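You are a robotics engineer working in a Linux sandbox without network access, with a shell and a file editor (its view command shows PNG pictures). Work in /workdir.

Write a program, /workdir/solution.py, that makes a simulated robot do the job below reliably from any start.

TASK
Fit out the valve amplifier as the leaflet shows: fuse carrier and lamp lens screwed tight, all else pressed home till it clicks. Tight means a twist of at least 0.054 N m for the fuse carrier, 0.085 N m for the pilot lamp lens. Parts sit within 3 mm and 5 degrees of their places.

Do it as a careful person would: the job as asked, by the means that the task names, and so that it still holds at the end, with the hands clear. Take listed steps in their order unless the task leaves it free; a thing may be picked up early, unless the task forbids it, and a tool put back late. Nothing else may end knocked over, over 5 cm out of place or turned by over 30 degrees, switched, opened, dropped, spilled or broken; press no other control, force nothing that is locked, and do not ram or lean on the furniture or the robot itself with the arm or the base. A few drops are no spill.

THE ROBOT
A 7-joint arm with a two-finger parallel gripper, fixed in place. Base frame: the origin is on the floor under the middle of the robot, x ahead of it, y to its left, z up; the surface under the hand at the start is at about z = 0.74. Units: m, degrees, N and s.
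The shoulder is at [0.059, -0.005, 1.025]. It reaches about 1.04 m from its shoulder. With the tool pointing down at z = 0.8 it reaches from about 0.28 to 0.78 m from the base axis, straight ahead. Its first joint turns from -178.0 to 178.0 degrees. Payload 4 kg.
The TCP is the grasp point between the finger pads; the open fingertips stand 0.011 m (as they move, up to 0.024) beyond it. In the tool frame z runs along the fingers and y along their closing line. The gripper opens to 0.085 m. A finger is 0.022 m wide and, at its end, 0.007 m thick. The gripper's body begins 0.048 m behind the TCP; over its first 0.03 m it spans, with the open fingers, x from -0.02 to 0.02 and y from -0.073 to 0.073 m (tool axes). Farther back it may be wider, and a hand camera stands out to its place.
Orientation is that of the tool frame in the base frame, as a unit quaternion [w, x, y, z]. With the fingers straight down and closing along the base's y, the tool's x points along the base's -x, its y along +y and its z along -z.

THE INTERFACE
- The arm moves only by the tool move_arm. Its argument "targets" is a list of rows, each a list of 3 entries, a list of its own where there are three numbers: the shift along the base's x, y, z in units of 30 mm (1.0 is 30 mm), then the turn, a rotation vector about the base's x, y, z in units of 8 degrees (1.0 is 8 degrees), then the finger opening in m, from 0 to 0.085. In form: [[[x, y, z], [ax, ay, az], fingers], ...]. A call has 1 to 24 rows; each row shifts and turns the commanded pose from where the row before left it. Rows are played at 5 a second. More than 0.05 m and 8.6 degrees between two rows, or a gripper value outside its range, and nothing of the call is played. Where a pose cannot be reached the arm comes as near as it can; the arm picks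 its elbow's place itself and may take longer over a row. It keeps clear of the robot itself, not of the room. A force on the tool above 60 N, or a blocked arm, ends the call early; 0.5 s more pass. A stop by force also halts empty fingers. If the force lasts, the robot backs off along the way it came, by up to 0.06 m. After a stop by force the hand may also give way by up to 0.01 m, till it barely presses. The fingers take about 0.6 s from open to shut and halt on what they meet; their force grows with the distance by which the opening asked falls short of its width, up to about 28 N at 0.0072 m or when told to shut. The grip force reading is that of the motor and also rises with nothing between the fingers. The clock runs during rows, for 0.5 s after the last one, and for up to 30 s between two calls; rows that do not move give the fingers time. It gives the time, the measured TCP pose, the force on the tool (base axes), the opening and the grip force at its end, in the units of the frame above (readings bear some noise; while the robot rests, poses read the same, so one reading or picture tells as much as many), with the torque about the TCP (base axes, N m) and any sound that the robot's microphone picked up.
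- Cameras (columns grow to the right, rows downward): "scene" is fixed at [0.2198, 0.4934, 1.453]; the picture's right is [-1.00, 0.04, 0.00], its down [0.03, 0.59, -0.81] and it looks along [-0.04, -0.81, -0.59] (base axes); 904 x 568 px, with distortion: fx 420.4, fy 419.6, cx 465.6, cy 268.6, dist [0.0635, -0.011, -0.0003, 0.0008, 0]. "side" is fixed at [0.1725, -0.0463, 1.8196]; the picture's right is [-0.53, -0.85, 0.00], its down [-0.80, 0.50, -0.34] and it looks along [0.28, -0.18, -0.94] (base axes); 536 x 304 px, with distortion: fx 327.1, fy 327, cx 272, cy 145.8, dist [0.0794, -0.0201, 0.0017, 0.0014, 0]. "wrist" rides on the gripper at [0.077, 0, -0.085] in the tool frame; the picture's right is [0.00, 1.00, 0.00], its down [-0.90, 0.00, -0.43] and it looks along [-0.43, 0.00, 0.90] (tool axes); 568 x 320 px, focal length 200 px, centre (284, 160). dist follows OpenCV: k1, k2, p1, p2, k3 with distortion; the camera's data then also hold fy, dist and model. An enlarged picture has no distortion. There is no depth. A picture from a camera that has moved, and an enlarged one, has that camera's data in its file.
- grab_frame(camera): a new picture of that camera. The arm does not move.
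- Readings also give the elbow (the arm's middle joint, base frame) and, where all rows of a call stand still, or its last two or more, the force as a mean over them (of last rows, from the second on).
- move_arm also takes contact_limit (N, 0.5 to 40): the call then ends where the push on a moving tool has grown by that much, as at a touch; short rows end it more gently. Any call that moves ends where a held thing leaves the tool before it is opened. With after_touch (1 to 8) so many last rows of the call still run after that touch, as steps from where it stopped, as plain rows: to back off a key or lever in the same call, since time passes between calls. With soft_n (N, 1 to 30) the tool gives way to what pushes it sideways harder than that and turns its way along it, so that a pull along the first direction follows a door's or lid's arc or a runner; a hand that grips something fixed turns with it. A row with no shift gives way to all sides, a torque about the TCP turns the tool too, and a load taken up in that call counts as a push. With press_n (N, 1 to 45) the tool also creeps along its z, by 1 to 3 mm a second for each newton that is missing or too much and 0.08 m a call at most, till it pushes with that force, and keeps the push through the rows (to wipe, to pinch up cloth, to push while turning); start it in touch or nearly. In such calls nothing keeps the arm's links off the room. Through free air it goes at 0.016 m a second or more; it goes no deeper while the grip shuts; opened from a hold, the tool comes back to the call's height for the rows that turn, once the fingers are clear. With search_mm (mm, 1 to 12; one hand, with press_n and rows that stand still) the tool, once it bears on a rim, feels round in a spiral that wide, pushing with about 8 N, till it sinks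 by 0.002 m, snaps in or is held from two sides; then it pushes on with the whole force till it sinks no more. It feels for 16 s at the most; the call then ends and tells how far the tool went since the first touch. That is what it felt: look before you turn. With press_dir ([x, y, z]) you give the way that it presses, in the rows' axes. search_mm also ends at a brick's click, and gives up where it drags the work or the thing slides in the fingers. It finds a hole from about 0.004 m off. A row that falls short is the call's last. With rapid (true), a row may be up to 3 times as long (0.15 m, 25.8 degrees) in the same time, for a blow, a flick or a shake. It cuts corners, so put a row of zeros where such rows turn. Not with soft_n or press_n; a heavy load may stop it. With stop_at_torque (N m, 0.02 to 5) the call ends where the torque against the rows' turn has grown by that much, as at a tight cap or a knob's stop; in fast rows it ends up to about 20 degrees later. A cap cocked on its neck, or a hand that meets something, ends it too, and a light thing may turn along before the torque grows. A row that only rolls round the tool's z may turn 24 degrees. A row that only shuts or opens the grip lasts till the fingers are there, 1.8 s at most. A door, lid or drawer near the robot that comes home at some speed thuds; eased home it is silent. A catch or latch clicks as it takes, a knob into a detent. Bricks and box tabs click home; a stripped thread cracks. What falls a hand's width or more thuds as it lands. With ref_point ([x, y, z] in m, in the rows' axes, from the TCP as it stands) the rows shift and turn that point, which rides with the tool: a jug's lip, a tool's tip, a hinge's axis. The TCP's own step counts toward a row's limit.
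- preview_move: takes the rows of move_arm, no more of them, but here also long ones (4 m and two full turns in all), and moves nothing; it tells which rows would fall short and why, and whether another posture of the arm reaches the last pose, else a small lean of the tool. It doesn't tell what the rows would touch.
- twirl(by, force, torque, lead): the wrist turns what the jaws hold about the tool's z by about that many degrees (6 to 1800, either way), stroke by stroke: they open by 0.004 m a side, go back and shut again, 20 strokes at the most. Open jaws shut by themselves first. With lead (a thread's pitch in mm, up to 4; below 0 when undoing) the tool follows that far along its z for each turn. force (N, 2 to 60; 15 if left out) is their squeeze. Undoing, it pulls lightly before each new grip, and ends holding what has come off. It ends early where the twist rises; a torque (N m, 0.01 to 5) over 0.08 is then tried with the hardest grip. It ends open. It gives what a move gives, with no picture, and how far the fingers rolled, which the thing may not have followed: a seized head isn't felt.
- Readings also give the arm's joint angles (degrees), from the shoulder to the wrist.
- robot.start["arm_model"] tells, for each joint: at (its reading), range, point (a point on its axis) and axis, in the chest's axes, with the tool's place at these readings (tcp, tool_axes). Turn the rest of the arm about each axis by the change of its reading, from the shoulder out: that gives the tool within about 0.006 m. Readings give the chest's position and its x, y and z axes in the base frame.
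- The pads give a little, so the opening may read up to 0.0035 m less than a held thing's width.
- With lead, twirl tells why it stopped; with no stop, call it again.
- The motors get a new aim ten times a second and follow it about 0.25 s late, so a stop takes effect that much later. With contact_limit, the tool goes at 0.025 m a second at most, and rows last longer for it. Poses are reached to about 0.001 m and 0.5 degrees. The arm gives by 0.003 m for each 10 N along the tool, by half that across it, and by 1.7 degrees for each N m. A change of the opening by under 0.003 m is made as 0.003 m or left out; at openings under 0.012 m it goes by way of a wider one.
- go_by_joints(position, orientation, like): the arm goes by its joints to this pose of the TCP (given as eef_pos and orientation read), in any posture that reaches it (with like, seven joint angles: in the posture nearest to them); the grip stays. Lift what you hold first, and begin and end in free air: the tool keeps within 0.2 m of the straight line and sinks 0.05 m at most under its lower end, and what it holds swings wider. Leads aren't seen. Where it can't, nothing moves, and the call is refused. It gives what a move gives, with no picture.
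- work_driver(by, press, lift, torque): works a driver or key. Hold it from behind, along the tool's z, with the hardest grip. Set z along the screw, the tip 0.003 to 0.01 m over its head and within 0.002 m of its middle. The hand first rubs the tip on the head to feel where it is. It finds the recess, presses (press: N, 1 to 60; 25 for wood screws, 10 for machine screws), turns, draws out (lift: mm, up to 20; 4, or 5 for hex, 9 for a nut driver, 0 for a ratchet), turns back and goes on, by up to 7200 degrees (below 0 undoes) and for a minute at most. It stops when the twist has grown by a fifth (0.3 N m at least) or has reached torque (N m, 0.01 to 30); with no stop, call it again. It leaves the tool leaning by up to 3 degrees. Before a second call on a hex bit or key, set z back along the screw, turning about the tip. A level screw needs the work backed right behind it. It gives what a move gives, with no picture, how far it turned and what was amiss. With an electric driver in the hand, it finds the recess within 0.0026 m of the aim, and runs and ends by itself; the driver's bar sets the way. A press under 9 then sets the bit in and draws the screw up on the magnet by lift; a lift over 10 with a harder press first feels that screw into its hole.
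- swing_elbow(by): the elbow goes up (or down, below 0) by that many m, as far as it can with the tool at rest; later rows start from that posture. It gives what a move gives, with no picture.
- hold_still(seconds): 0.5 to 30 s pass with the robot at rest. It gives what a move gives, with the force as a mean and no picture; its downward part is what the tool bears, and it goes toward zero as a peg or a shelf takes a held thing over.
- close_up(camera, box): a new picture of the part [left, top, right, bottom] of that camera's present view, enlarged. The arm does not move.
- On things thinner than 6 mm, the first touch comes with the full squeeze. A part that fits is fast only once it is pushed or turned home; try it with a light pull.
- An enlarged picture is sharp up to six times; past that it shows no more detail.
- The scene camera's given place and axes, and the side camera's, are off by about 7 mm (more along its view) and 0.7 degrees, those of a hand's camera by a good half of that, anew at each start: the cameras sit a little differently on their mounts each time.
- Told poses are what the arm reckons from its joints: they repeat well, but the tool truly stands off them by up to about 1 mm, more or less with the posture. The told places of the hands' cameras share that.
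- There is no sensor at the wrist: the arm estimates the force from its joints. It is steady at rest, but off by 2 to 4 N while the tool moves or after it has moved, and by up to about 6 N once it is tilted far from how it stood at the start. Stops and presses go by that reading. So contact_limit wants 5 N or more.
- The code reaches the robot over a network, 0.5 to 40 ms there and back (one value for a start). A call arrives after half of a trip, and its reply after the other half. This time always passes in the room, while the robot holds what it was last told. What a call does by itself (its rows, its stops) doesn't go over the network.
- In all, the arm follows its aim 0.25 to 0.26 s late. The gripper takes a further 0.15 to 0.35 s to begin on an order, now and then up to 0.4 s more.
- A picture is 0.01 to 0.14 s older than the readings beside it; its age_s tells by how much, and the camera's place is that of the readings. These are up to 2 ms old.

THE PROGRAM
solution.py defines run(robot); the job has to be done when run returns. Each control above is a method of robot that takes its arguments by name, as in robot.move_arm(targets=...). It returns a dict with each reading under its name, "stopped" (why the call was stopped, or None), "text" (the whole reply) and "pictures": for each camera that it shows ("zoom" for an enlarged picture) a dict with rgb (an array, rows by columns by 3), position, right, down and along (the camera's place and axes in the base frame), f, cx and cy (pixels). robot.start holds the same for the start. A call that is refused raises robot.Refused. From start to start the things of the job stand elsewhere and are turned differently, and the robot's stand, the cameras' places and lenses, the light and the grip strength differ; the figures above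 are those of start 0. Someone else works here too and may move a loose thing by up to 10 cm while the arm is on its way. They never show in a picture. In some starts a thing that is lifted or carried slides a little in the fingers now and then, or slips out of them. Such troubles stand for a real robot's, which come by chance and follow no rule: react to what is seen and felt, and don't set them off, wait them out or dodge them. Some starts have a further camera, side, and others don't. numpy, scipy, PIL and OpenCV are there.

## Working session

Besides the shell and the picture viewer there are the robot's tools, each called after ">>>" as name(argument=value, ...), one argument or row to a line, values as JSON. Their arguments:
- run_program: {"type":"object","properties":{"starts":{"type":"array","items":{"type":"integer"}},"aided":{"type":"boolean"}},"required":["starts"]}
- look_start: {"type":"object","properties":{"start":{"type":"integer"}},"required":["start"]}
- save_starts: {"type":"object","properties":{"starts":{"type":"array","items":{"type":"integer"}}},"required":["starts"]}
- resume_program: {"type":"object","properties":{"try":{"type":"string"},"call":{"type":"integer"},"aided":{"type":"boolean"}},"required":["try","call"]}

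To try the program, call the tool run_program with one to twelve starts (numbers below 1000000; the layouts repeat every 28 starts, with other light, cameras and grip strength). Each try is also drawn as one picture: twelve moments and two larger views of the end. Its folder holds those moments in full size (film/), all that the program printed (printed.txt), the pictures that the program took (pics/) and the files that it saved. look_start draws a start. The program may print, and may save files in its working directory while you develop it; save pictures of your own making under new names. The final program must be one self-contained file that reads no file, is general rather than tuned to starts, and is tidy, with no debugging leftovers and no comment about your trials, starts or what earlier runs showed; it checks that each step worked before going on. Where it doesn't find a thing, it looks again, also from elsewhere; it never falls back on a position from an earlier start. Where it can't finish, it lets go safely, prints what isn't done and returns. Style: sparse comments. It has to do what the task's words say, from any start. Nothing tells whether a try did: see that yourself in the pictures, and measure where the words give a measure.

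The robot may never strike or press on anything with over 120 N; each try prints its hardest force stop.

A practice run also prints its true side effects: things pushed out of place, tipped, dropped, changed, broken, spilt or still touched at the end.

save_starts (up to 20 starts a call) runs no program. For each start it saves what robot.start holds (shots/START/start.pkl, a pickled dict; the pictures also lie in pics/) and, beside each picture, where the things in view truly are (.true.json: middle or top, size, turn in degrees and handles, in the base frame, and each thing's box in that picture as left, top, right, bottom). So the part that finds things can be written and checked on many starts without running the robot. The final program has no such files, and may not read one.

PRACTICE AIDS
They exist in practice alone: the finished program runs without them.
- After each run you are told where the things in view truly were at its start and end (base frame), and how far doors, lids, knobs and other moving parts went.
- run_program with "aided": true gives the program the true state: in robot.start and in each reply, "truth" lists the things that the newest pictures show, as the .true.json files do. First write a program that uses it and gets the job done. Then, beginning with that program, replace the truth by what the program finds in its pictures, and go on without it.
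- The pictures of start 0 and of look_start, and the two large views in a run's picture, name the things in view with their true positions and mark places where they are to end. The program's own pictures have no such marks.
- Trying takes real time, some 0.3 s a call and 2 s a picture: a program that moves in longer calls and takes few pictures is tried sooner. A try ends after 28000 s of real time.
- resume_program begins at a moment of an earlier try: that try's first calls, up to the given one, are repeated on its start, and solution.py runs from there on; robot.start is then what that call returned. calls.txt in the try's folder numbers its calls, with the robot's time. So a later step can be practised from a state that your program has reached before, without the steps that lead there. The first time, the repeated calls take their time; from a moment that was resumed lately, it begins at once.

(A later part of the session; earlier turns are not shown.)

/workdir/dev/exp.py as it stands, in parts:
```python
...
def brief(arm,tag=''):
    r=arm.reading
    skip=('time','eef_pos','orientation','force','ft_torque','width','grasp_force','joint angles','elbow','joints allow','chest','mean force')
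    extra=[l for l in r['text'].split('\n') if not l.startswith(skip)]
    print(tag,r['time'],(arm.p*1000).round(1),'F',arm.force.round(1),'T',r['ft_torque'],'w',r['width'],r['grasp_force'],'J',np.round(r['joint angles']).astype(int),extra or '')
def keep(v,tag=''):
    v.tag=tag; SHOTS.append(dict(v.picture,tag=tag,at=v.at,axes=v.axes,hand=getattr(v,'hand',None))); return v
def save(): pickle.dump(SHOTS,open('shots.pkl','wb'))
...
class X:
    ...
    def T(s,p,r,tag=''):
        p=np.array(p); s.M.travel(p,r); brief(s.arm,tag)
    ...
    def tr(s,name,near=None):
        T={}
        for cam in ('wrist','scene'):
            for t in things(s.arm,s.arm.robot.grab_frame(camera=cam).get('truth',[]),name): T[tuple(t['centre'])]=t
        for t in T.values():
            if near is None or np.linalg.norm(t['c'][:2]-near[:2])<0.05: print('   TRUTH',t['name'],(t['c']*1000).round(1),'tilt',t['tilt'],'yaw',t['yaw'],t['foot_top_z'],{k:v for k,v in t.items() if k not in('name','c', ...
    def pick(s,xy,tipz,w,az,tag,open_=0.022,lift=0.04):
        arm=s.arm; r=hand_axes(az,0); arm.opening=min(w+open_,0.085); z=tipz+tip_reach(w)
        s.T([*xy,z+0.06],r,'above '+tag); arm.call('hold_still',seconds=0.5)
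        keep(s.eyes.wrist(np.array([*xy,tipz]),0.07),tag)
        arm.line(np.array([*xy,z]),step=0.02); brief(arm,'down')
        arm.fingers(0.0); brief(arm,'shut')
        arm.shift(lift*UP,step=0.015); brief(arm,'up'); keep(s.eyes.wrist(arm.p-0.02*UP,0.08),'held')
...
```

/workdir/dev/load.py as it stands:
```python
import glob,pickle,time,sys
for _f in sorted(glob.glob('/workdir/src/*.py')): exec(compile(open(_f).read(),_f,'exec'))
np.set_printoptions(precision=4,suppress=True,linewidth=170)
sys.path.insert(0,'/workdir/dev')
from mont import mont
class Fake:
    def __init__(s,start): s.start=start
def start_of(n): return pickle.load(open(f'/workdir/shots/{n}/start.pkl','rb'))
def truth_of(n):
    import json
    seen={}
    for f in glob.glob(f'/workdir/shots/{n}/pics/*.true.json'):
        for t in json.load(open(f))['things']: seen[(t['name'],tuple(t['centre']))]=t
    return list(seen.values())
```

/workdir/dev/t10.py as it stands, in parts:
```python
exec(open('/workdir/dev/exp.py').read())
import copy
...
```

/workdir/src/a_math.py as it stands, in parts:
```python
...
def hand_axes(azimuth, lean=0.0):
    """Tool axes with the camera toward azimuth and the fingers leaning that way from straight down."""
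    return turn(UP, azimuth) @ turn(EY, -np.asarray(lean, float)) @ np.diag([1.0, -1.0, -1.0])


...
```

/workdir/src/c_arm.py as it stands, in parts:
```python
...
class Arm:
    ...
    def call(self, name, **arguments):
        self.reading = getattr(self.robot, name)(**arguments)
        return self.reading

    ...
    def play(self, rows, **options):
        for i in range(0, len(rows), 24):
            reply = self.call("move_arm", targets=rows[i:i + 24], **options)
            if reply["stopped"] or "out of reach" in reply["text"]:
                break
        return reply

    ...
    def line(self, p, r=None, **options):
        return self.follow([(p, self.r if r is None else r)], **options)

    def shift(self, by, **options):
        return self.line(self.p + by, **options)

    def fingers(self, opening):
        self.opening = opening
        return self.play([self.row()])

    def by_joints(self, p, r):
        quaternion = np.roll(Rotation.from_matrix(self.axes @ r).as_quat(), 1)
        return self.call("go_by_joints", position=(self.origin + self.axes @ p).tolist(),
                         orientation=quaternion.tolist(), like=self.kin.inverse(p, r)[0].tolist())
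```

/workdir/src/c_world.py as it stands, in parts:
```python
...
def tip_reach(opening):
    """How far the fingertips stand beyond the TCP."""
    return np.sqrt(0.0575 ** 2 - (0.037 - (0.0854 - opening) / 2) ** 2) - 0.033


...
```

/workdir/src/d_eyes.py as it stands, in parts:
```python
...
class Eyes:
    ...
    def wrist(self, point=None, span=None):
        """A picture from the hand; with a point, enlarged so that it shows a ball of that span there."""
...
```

View /workdir/tmp/m.png

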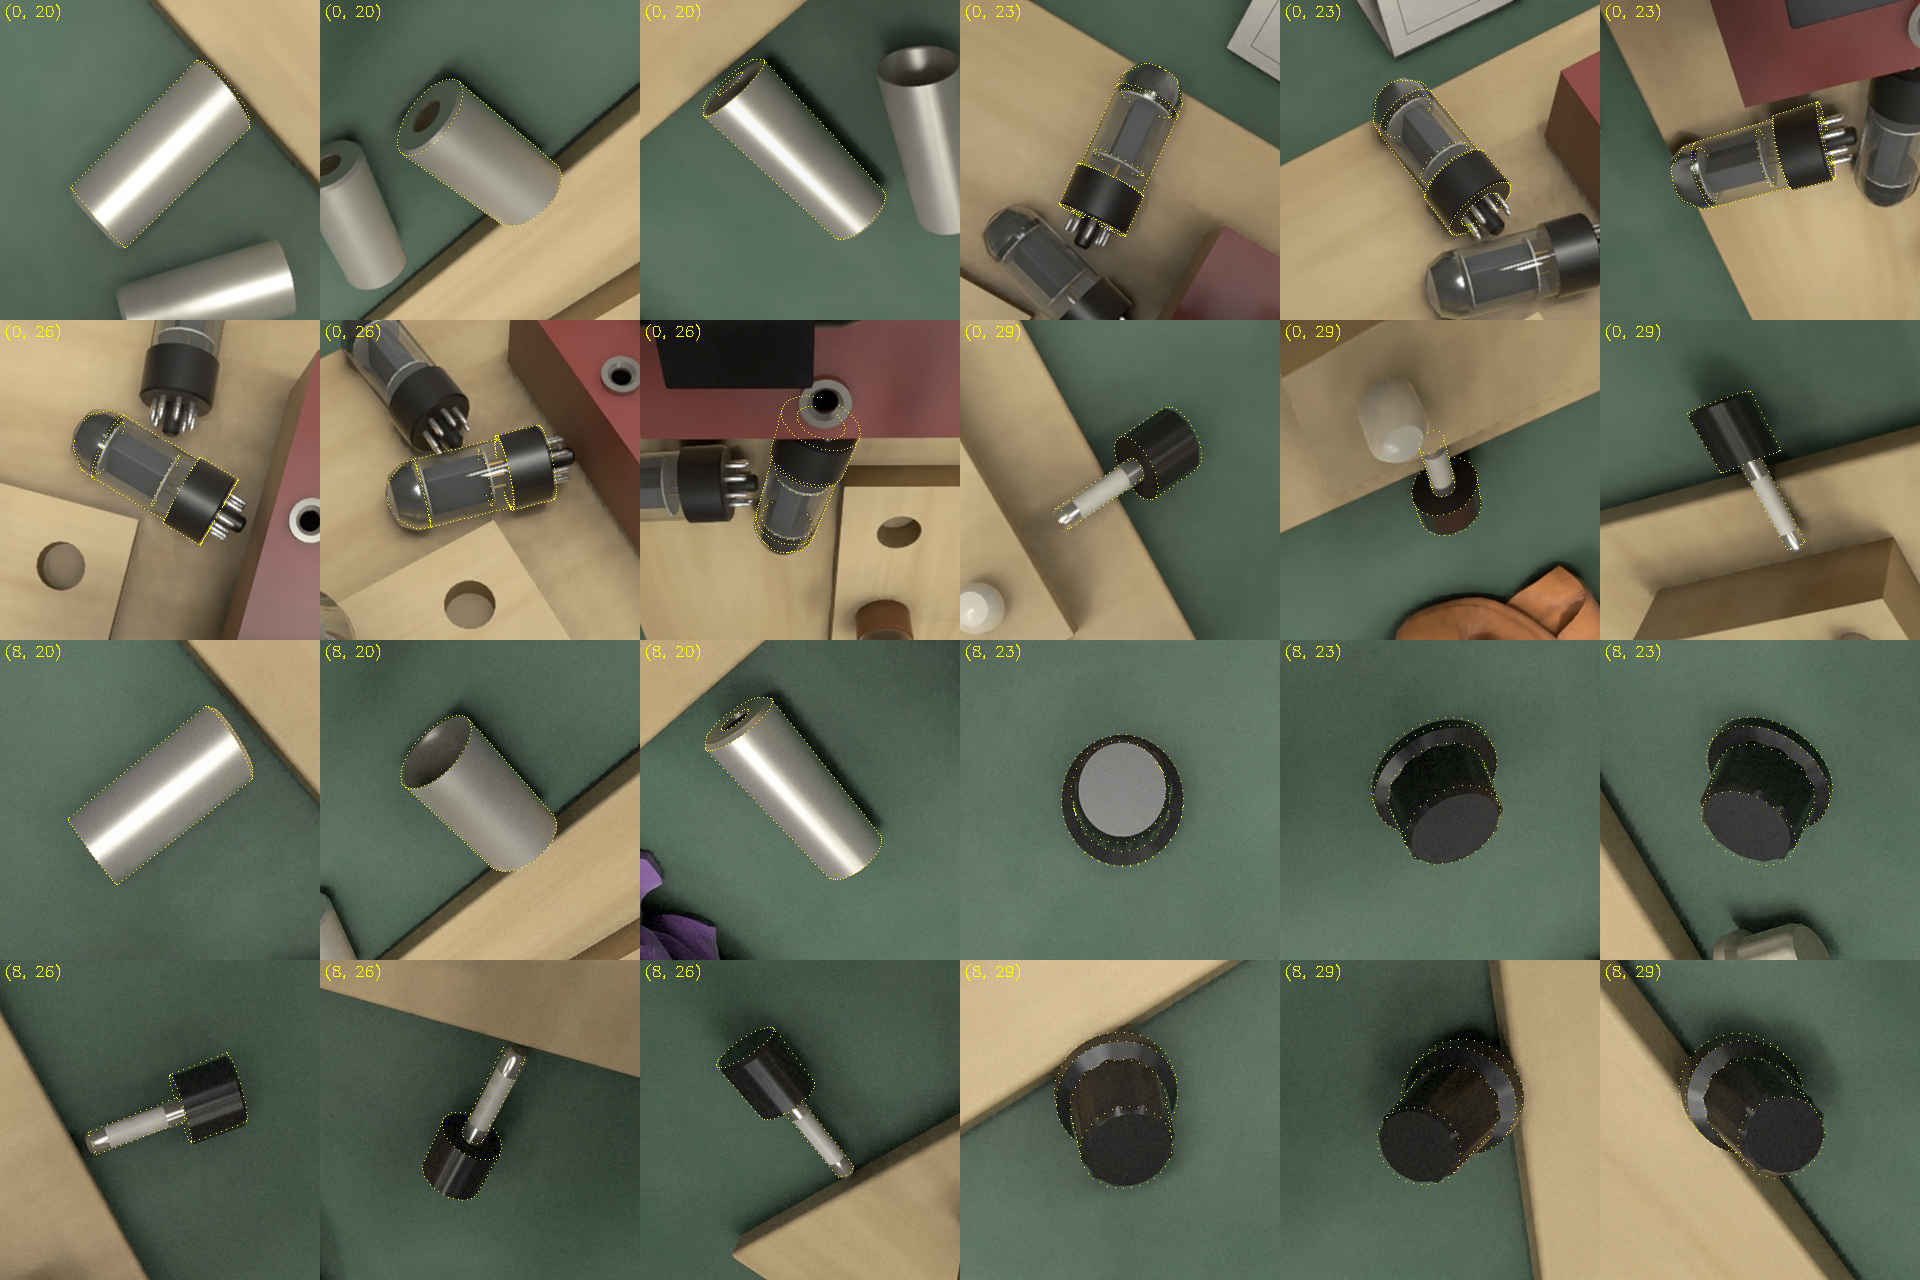

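```bash
cd /workdir; python3 dev/t10.py "(1,2,4,6,9,10,12,13)"; python3 dev/t10.py "(1,2,6,9,10,12,13)" valve >/dev/null
```

```text
1 20 valve shie reg 0.65 [-0.8 -0.1  0.3] 88.7 | edge 0.35 [-0.8 -0.4  0. ] 89.8 true 90 moved 3.2 0.2s
1 23 power valv reg 0.79 [-0.4  1.   0.3] 90.9 | edge 0.18 [-1.5  0.2 -0.1] 91.0 true 92 moved 1.8 0.2s
1 26 power valv reg 0.64 [-1.8 -1.4 -1. ] 92.4 | edge 0.19 [-0.8  0.3 -1.3] 91.2 true 92 moved 4.7 0.3s
1 29 rectifier  reg 0.57 [-1.4 -0.2  0.2] 86.3 | edge 0.23 [-1.2 -0.2  0.1] 86.5 true 86 moved 1.3 0.3s
1 32 black knob reg 0.73 [-1.1  0.5  0.2] 100.0 | edge 0.18 [-1.2  0.9 -0.1] 100.0 true 98 moved 0.8 0.1s
2 20 valve shie reg 0.67 [ 1.2 -0.5  0.2] 89.3 | edge 0.31 [ 1.  -0.8 -0.7] 90.1 true 90 moved 1.1 0.1s
2 23 black knob reg 0.67 [ 0.9 -1.1  0.5] 0.7 | edge 0.31 [ 0.7 -1.1 -0.1] 2.8 true 0 moved 2.8 0.1s
2 26 power valv reg 0.59 [-0.6 -0.2  0.8] 1.6 | edge 0.26 [ 0.3 -1.3  2.3] 0.3 true 0 moved 1.8 0.2s
2 29 power valv reg 0.64 [ 2.5 -1.9 -0.4] 91.0 | edge 0.18 [ 0.8 -0.3 -0.9] 91.9 true 92 moved 3.6 0.2s
2 32 fuse carri reg 0.64 [ 0.7 -0.7 -0.4] 86.7 | edge 0.30 [ 0.5 -0.5 -0.5] 89.7 true 90 moved 3.1 0.1s
4 20 valve shie reg 0.69 [-0.5 -0.5 -0.4] 89.4 | edge 0.30 [ 0.1 -1.4 -0.5] 90.3 true 90 moved 1.5 0.1s
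4 23 power valv reg 0.73 [ 2.6 -0.4 -0.3] 91.3 | edge 0.19 [ 0.7  0.3 -1.6] 89.9 true 92 moved 2.1 0.2s
4 26 power valv reg 0.58 [-1.8  0.3 -1.5] 91.8 | edge 0.19 [-0.4  0.  -1.9] 91.1 true 92 moved 2.5 0.2s
4 29 rectifier  reg 0.37 [-0.1 -0.6 -0.2] 2.5 | edge 0.25 [ 0.3 -1.6  0.8] 0.5 true 0 moved 2.0 0.2s
4 32 fuse carri reg 0.72 [ 0.5 -1.  -1.3] 85.6 | edge 0.25 [ 0.7 -2.  -0. ] 89.5 true 90 moved 4.0 0.1s
4 35 lamp lens  reg 0.90 [ 0.4 -0.7  0. ] 5.4 | edge 0.26 [ 0.2 -1.1 -0.3] 3.5 true 0 moved 1.9 0.1s
6 20 valve shie reg 0.69 [ 0.4 -0.   0.2] 90.3 | edge 0.37 [ 0.4 -0.1 -0.4] 89.8 true 90 moved 1.2 0.1s
6 23 valve shie reg 0.50 [ 0.1 -0.6  0. ] 1.0 | edge 0.35 [ 0.7 -0.6 -0.4] 0.3 true 0 moved 0.8 0.1s
6 26 power valv reg 0.64 [2.  1.3 0.5] 91.0 | edge 0.23 [ 1.8 -0.   0.7] 90.0 true 92 moved 4.2 0.2s
6 29 power valv reg 0.67 [0.3 0.8 0.3] 91.8 | edge 0.20 [ 0.2  0.  -0.2] 90.9 true 92 moved 1.2 0.2s
6 32 fuse carri reg 0.71 [ 0.5  0.1 -0. ] 89.8 | edge 0.29 [ 0.4 -0.  -0.5] 91.6 true 90 moved 2.2 0.1s
6 35 lamp lens  reg 0.89 [ 1.6 -0.2 -0.2] 0.3 | edge 0.29 [ 1.3 -0.3 -0.6] 0.6 true 0 moved 0.8 0.1s
6 38 cream knob reg 0.58 [ 1.6  0.4 -0.3] 38.3 | edge 0.26 [ 1.2  0.3 -0.8] 39.0 true 42 moved 2.4 0.1s
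9 20 valve shie reg 0.74 [-1.1 -0.7 -0.3] 90.2 | edge 0.44 [-0.9 -0.5 -0.9] 89.5 true 90 moved 1.1 0.1s
9 23 fuse carri reg 0.72 [ 0.4 -0.6 -0.8] 84.6 | edge 0.31 [-0.6 -0.1 -0.7] 85.0 true 90 moved 0.5 0.1s
9 26 pilot bulb reg 0.47 [ 0.2 -0.2 -0.6] 8.2 | edge 0.30 [-0.3 -0.2 -0.9] 1.4 true 0 moved 7.1 0.1s
10 20 valve shie reg 0.65 [-0.   1.3  0.7] 88.8 | edge 0.43 [-0.3  1.6 -0.1] 89.9 true 90 moved 1.2 0.1s
10 23 power valv reg 0.46 [2.6 2.4 2. ] 25.6 | edge 0.21 [ 1.3  2.  -0.9] 29.9 true 30 moved 4.2 0.3s
10 26 power valv reg 0.68 [-1.1  0.5  0.8] 90.9 | edge 0.21 [-1.7  2.1 -0.3] 89.2 true 92 moved 1.7 0.3s
10 29 fuse carri reg 0.81 [-0.1  2.8 -0.2] 5.5 | edge 0.42 [-0.9  1.9 -0.5] 1.7 true 0 moved 3.9 0.1s
12 20 valve shie reg 0.70 [ 1.4  0.  -0.4] 90.0 | edge 0.31 [ 1.7  0.6 -1.9] 90.4 true 90 moved 0.8 0.1s
12 23 power valv reg 0.54 [1.5 1.5 0.3] 1.7 | edge 0.24 [ 2.  -0.7  1.8] 0.4 true 0 moved 1.2 0.1s
12 26 power valv reg 0.69 [ 1.9 -0.9 -1. ] 91.6 | edge 0.20 [ 2.4 -0.1 -1.3] 91.2 true 92 moved 3.6 0.2s
12 29 rectifier  reg 0.64 [2.5 0.3 0.4] 85.6 | edge 0.25 [2.  0.6 0.2] 85.8 true 86 moved 2.2 0.2s
12 32 fuse carri reg 0.72 [ 1.9 -1.2 -0.6] 86.6 | edge 0.31 [ 1.9 -1.6  0.2] 92.7 true 90 moved 6.4 0.1s
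12 35 lamp lens  reg 0.83 [ 2.  -2.4  0.1] 91.3 | edge 0.32 [ 2.  -2.9  0.4] 90.6 true 90 moved 1.5 0.1s
13 20 valve shie reg 0.68 [-0.1  2.  -0. ] 90.3 | edge 0.40 [ 0.1  1.3 -0.2] 89.5 true 90 moved 1.2 0.1s
13 23 small valv reg 0.60 [ 0.3  1.  -0.6] 3.1 | edge 0.30 [0.5 1.5 0. ] 0.7 true 0 moved 3.7 0.2s
13 26 power valv reg 0.70 [0.9 1.6 0.6] 91.0 | edge 0.21 [0.9 0.9 0.8] 92.5 true 92 moved 1.7 0.3s
13 29 power valv reg 0.66 [0.4 0.9 0.6] 92.2 | edge 0.23 [ 0.3  1.1 -0.1] 91.0 true 92 moved 2.2 0.2s
13 32 rectifier  reg 0.56 [-0.5  1.3 -0.7] 82.2 | edge 0.34 [ 0.4  1.5 -1. ] 81.0 true 80 moved 1.8 0.2s
13 35 fuse carri reg 0.71 [ 1.   1.  -0.6] 85.1 | edge 0.31 [1.3 0.6 1.2] 89.5 true 90 moved 4.5 0.1s
13 38 pilot bulb reg 0.50 [1.5 0.2 0.4] 6.7 | edge 0.26 [ 1.7  0.5 -0.5] 4.9 true 0 moved 4.5 0.1s
```

View /workdir/tmp/m.png

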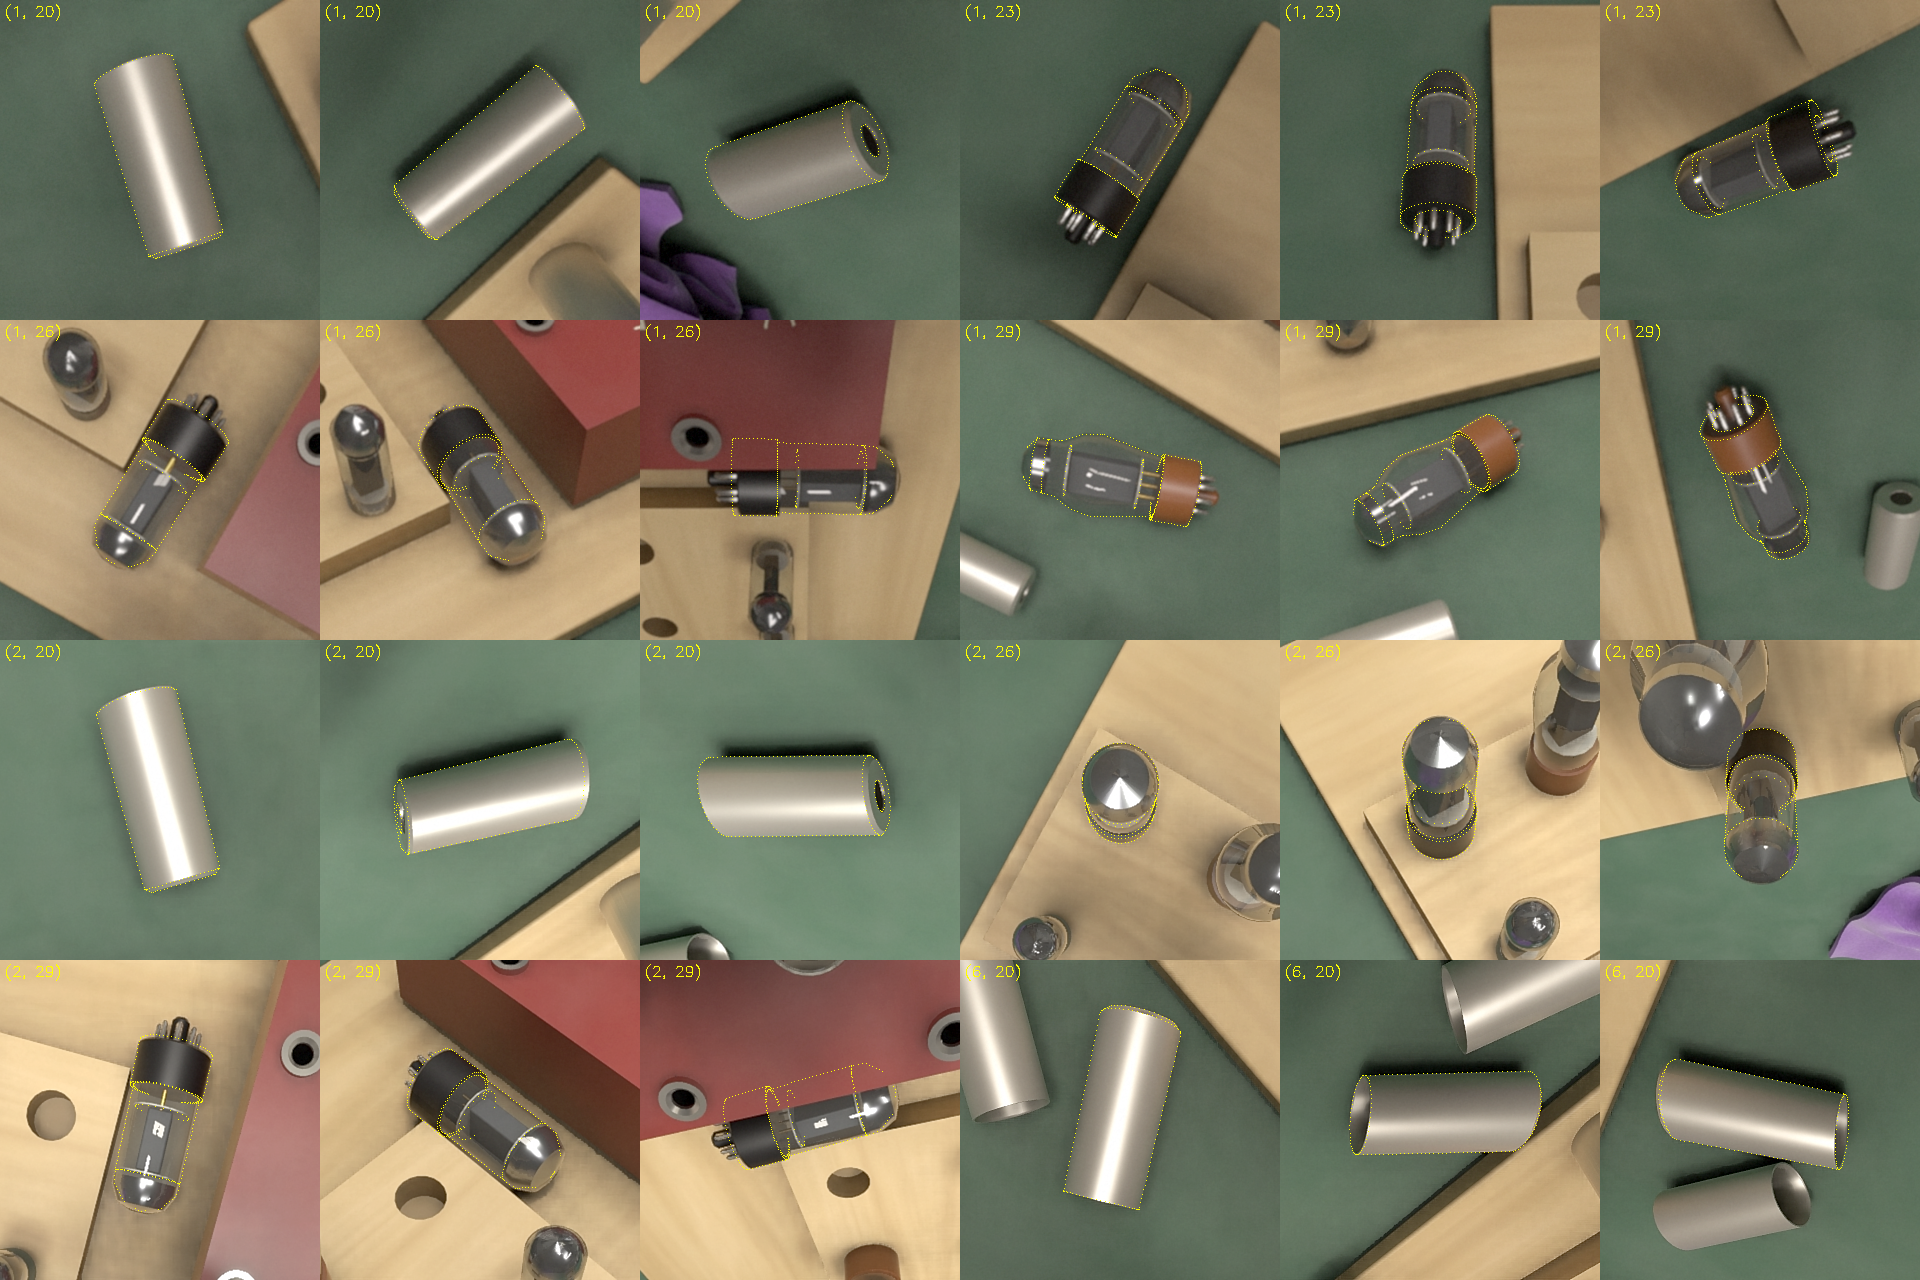

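```bash
cd /workdir; cat >> dev/exp.py <<'E'
def which(robot):
    pos=robot.start['pictures']['scene']['position']
    for n in range(14):
        if np.allclose(start_of(n)['pictures']['scene']['position'],pos,atol=1e-5): return n
E
cat > solution.py <<'E'
exec(open('/workdir/dev/exp.py').read())
def run(robot):
    try: go(robot)
    finally: save()
def go(robot):
    n=which(robot); x=X(robot,n); arm=x.arm; print('start',n)
    arm.by_joints(np.array([0,-0.2,1.0]),hand_axes(90,0))
    def curve(z0,fmax=32,step=0.001,most=40):
        arm.line(np.r_[arm.p[:2],z0],step=0.01,rest=3); f0=arm.force; out=[]
        for i in range(most):
            rep=arm.play([arm.row(-step*UP),arm.row(),arm.row()]); f=arm.force-f0
            out.append(f"{arm.p[2]*1000:.1f}:{f[2]:.0f}"+(f"({f[0]:.0f},{f[1]:.0f})" if np.hypot(*f[:2])>3 else '')+('*' if 'heard' in rep['text'] else ''))
            if f[2]>fmax: break
        print('   curve',' '.join(out))
    def put(xy,footz,tcp_over_foot,name,az=90,w=0.02,fmax=32,most=40):
        r=hand_axes(az,0); x.T([*xy,footz+tcp_over_foot+0.05],r,'over '+name)
        curve(footz+tcp_over_foot,fmax,most=most); print('   foot',round((arm.p[2]-tcp_over_foot)*1000,1))
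    def release(name,near,w):
        arm.fingers(w+0.012); arm.shift(0.07*UP); x.tr(name,np.array(near)); keep(x.eyes.wrist(np.array([*near[:2],0.82]),0.09),name)
    def small(i,off,az=90):
        xy=(-0.258,-0.064) if i==0 else (-0.324,-0.064)
        x.pick(xy,0.762+0.026,0.0207,az,'small'); h=0.026+tip_reach(0.0207)
        s=np.array([(-0.118,-0.066,-0.014)[i],-0.012]); put(s+off,0.823,h,'small',az); release('small',s,0.0207)
    def shield(xy,off,i=0):
        x.pick(xy,0.754+0.035,0.0278,90,'shield'); h=0.035+tip_reach(0.0278)
        s=np.array([(-0.118,-0.066,-0.014)[i],-0.012]); 
        x.T([*(s+off),0.865+h+0.02],hand_axes(90,0),'over'); arm.line(np.r_[s+off,0.826+h],step=0.008,contact_limit=8); brief(arm,'slid')
        curve(arm.p[2]); print('   foot',round((arm.p[2]-h)*1000,1)); release('shield',s,0.0278)
    def handle(i,off):
        x.pick(((0.25,0.31)[i],0.02),0.806,0.012,90,'handle',lift=0.06); h=arm.p[2]-0.06-0.82
        s=np.array([(0.166,-0.166)[i],0]); put(s+off,0.871,h,'handle',fmax=45); release('handle',s,0.012)
    def fuse(off,torques):
        x.pick((0.385,0.045),0.7875,0.0184,90,'fuse',lift=0.06); h=0.7875-0.756+tip_reach(0.0184)
        s=np.array([0.122,0.066]); x.T([*(s+off),0.83+h],hand_axes(90,0),'over'); curve(0.812+h,8,0.002); print('   foot',round((arm.p[2]-h)*1000,1))
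        x.tr('fuse')
        for t in torques:
            arm.call('twirl',by=1080,force=28,torque=t,lead=1.0); brief(arm,f'twirl {t}'); x.tr('fuse')
        release('fuse',s,0.0184)
    if n==10: fuse(np.zeros(2),(0.075,0.12,0.2)); small(0,np.zeros(2)); shield((-0.2575,-0.1332),np.zeros(2)); handle(0,np.zeros(2))
    if n==2: small(0,np.array([0,0.0015])); shield((-0.2583,-0.132),np.array([0,0.0015])); handle(0,np.array([0,0.0015]))
    if n==12: small(0,np.array([0.0015,0])); shield((-0.258,-0.134),np.array([0.0015,0])); handle(0,np.array([0.0015,0]))
    if n in (8,9):
        small(0,np.array([0,0.003]) if n==8 else np.array([0.003,0]))
        x.pick((-0.258,0.006),0.7555+0.05,0.029,90,'power'); h=0.05+tip_reach(0.029)
        s=np.array([0.046,-0.008]); put(s+[0,0.0015*(n-8)],0.811,h,'power',fmax=42); release('power',s,0.029)
E
```

```text
(no output)
```

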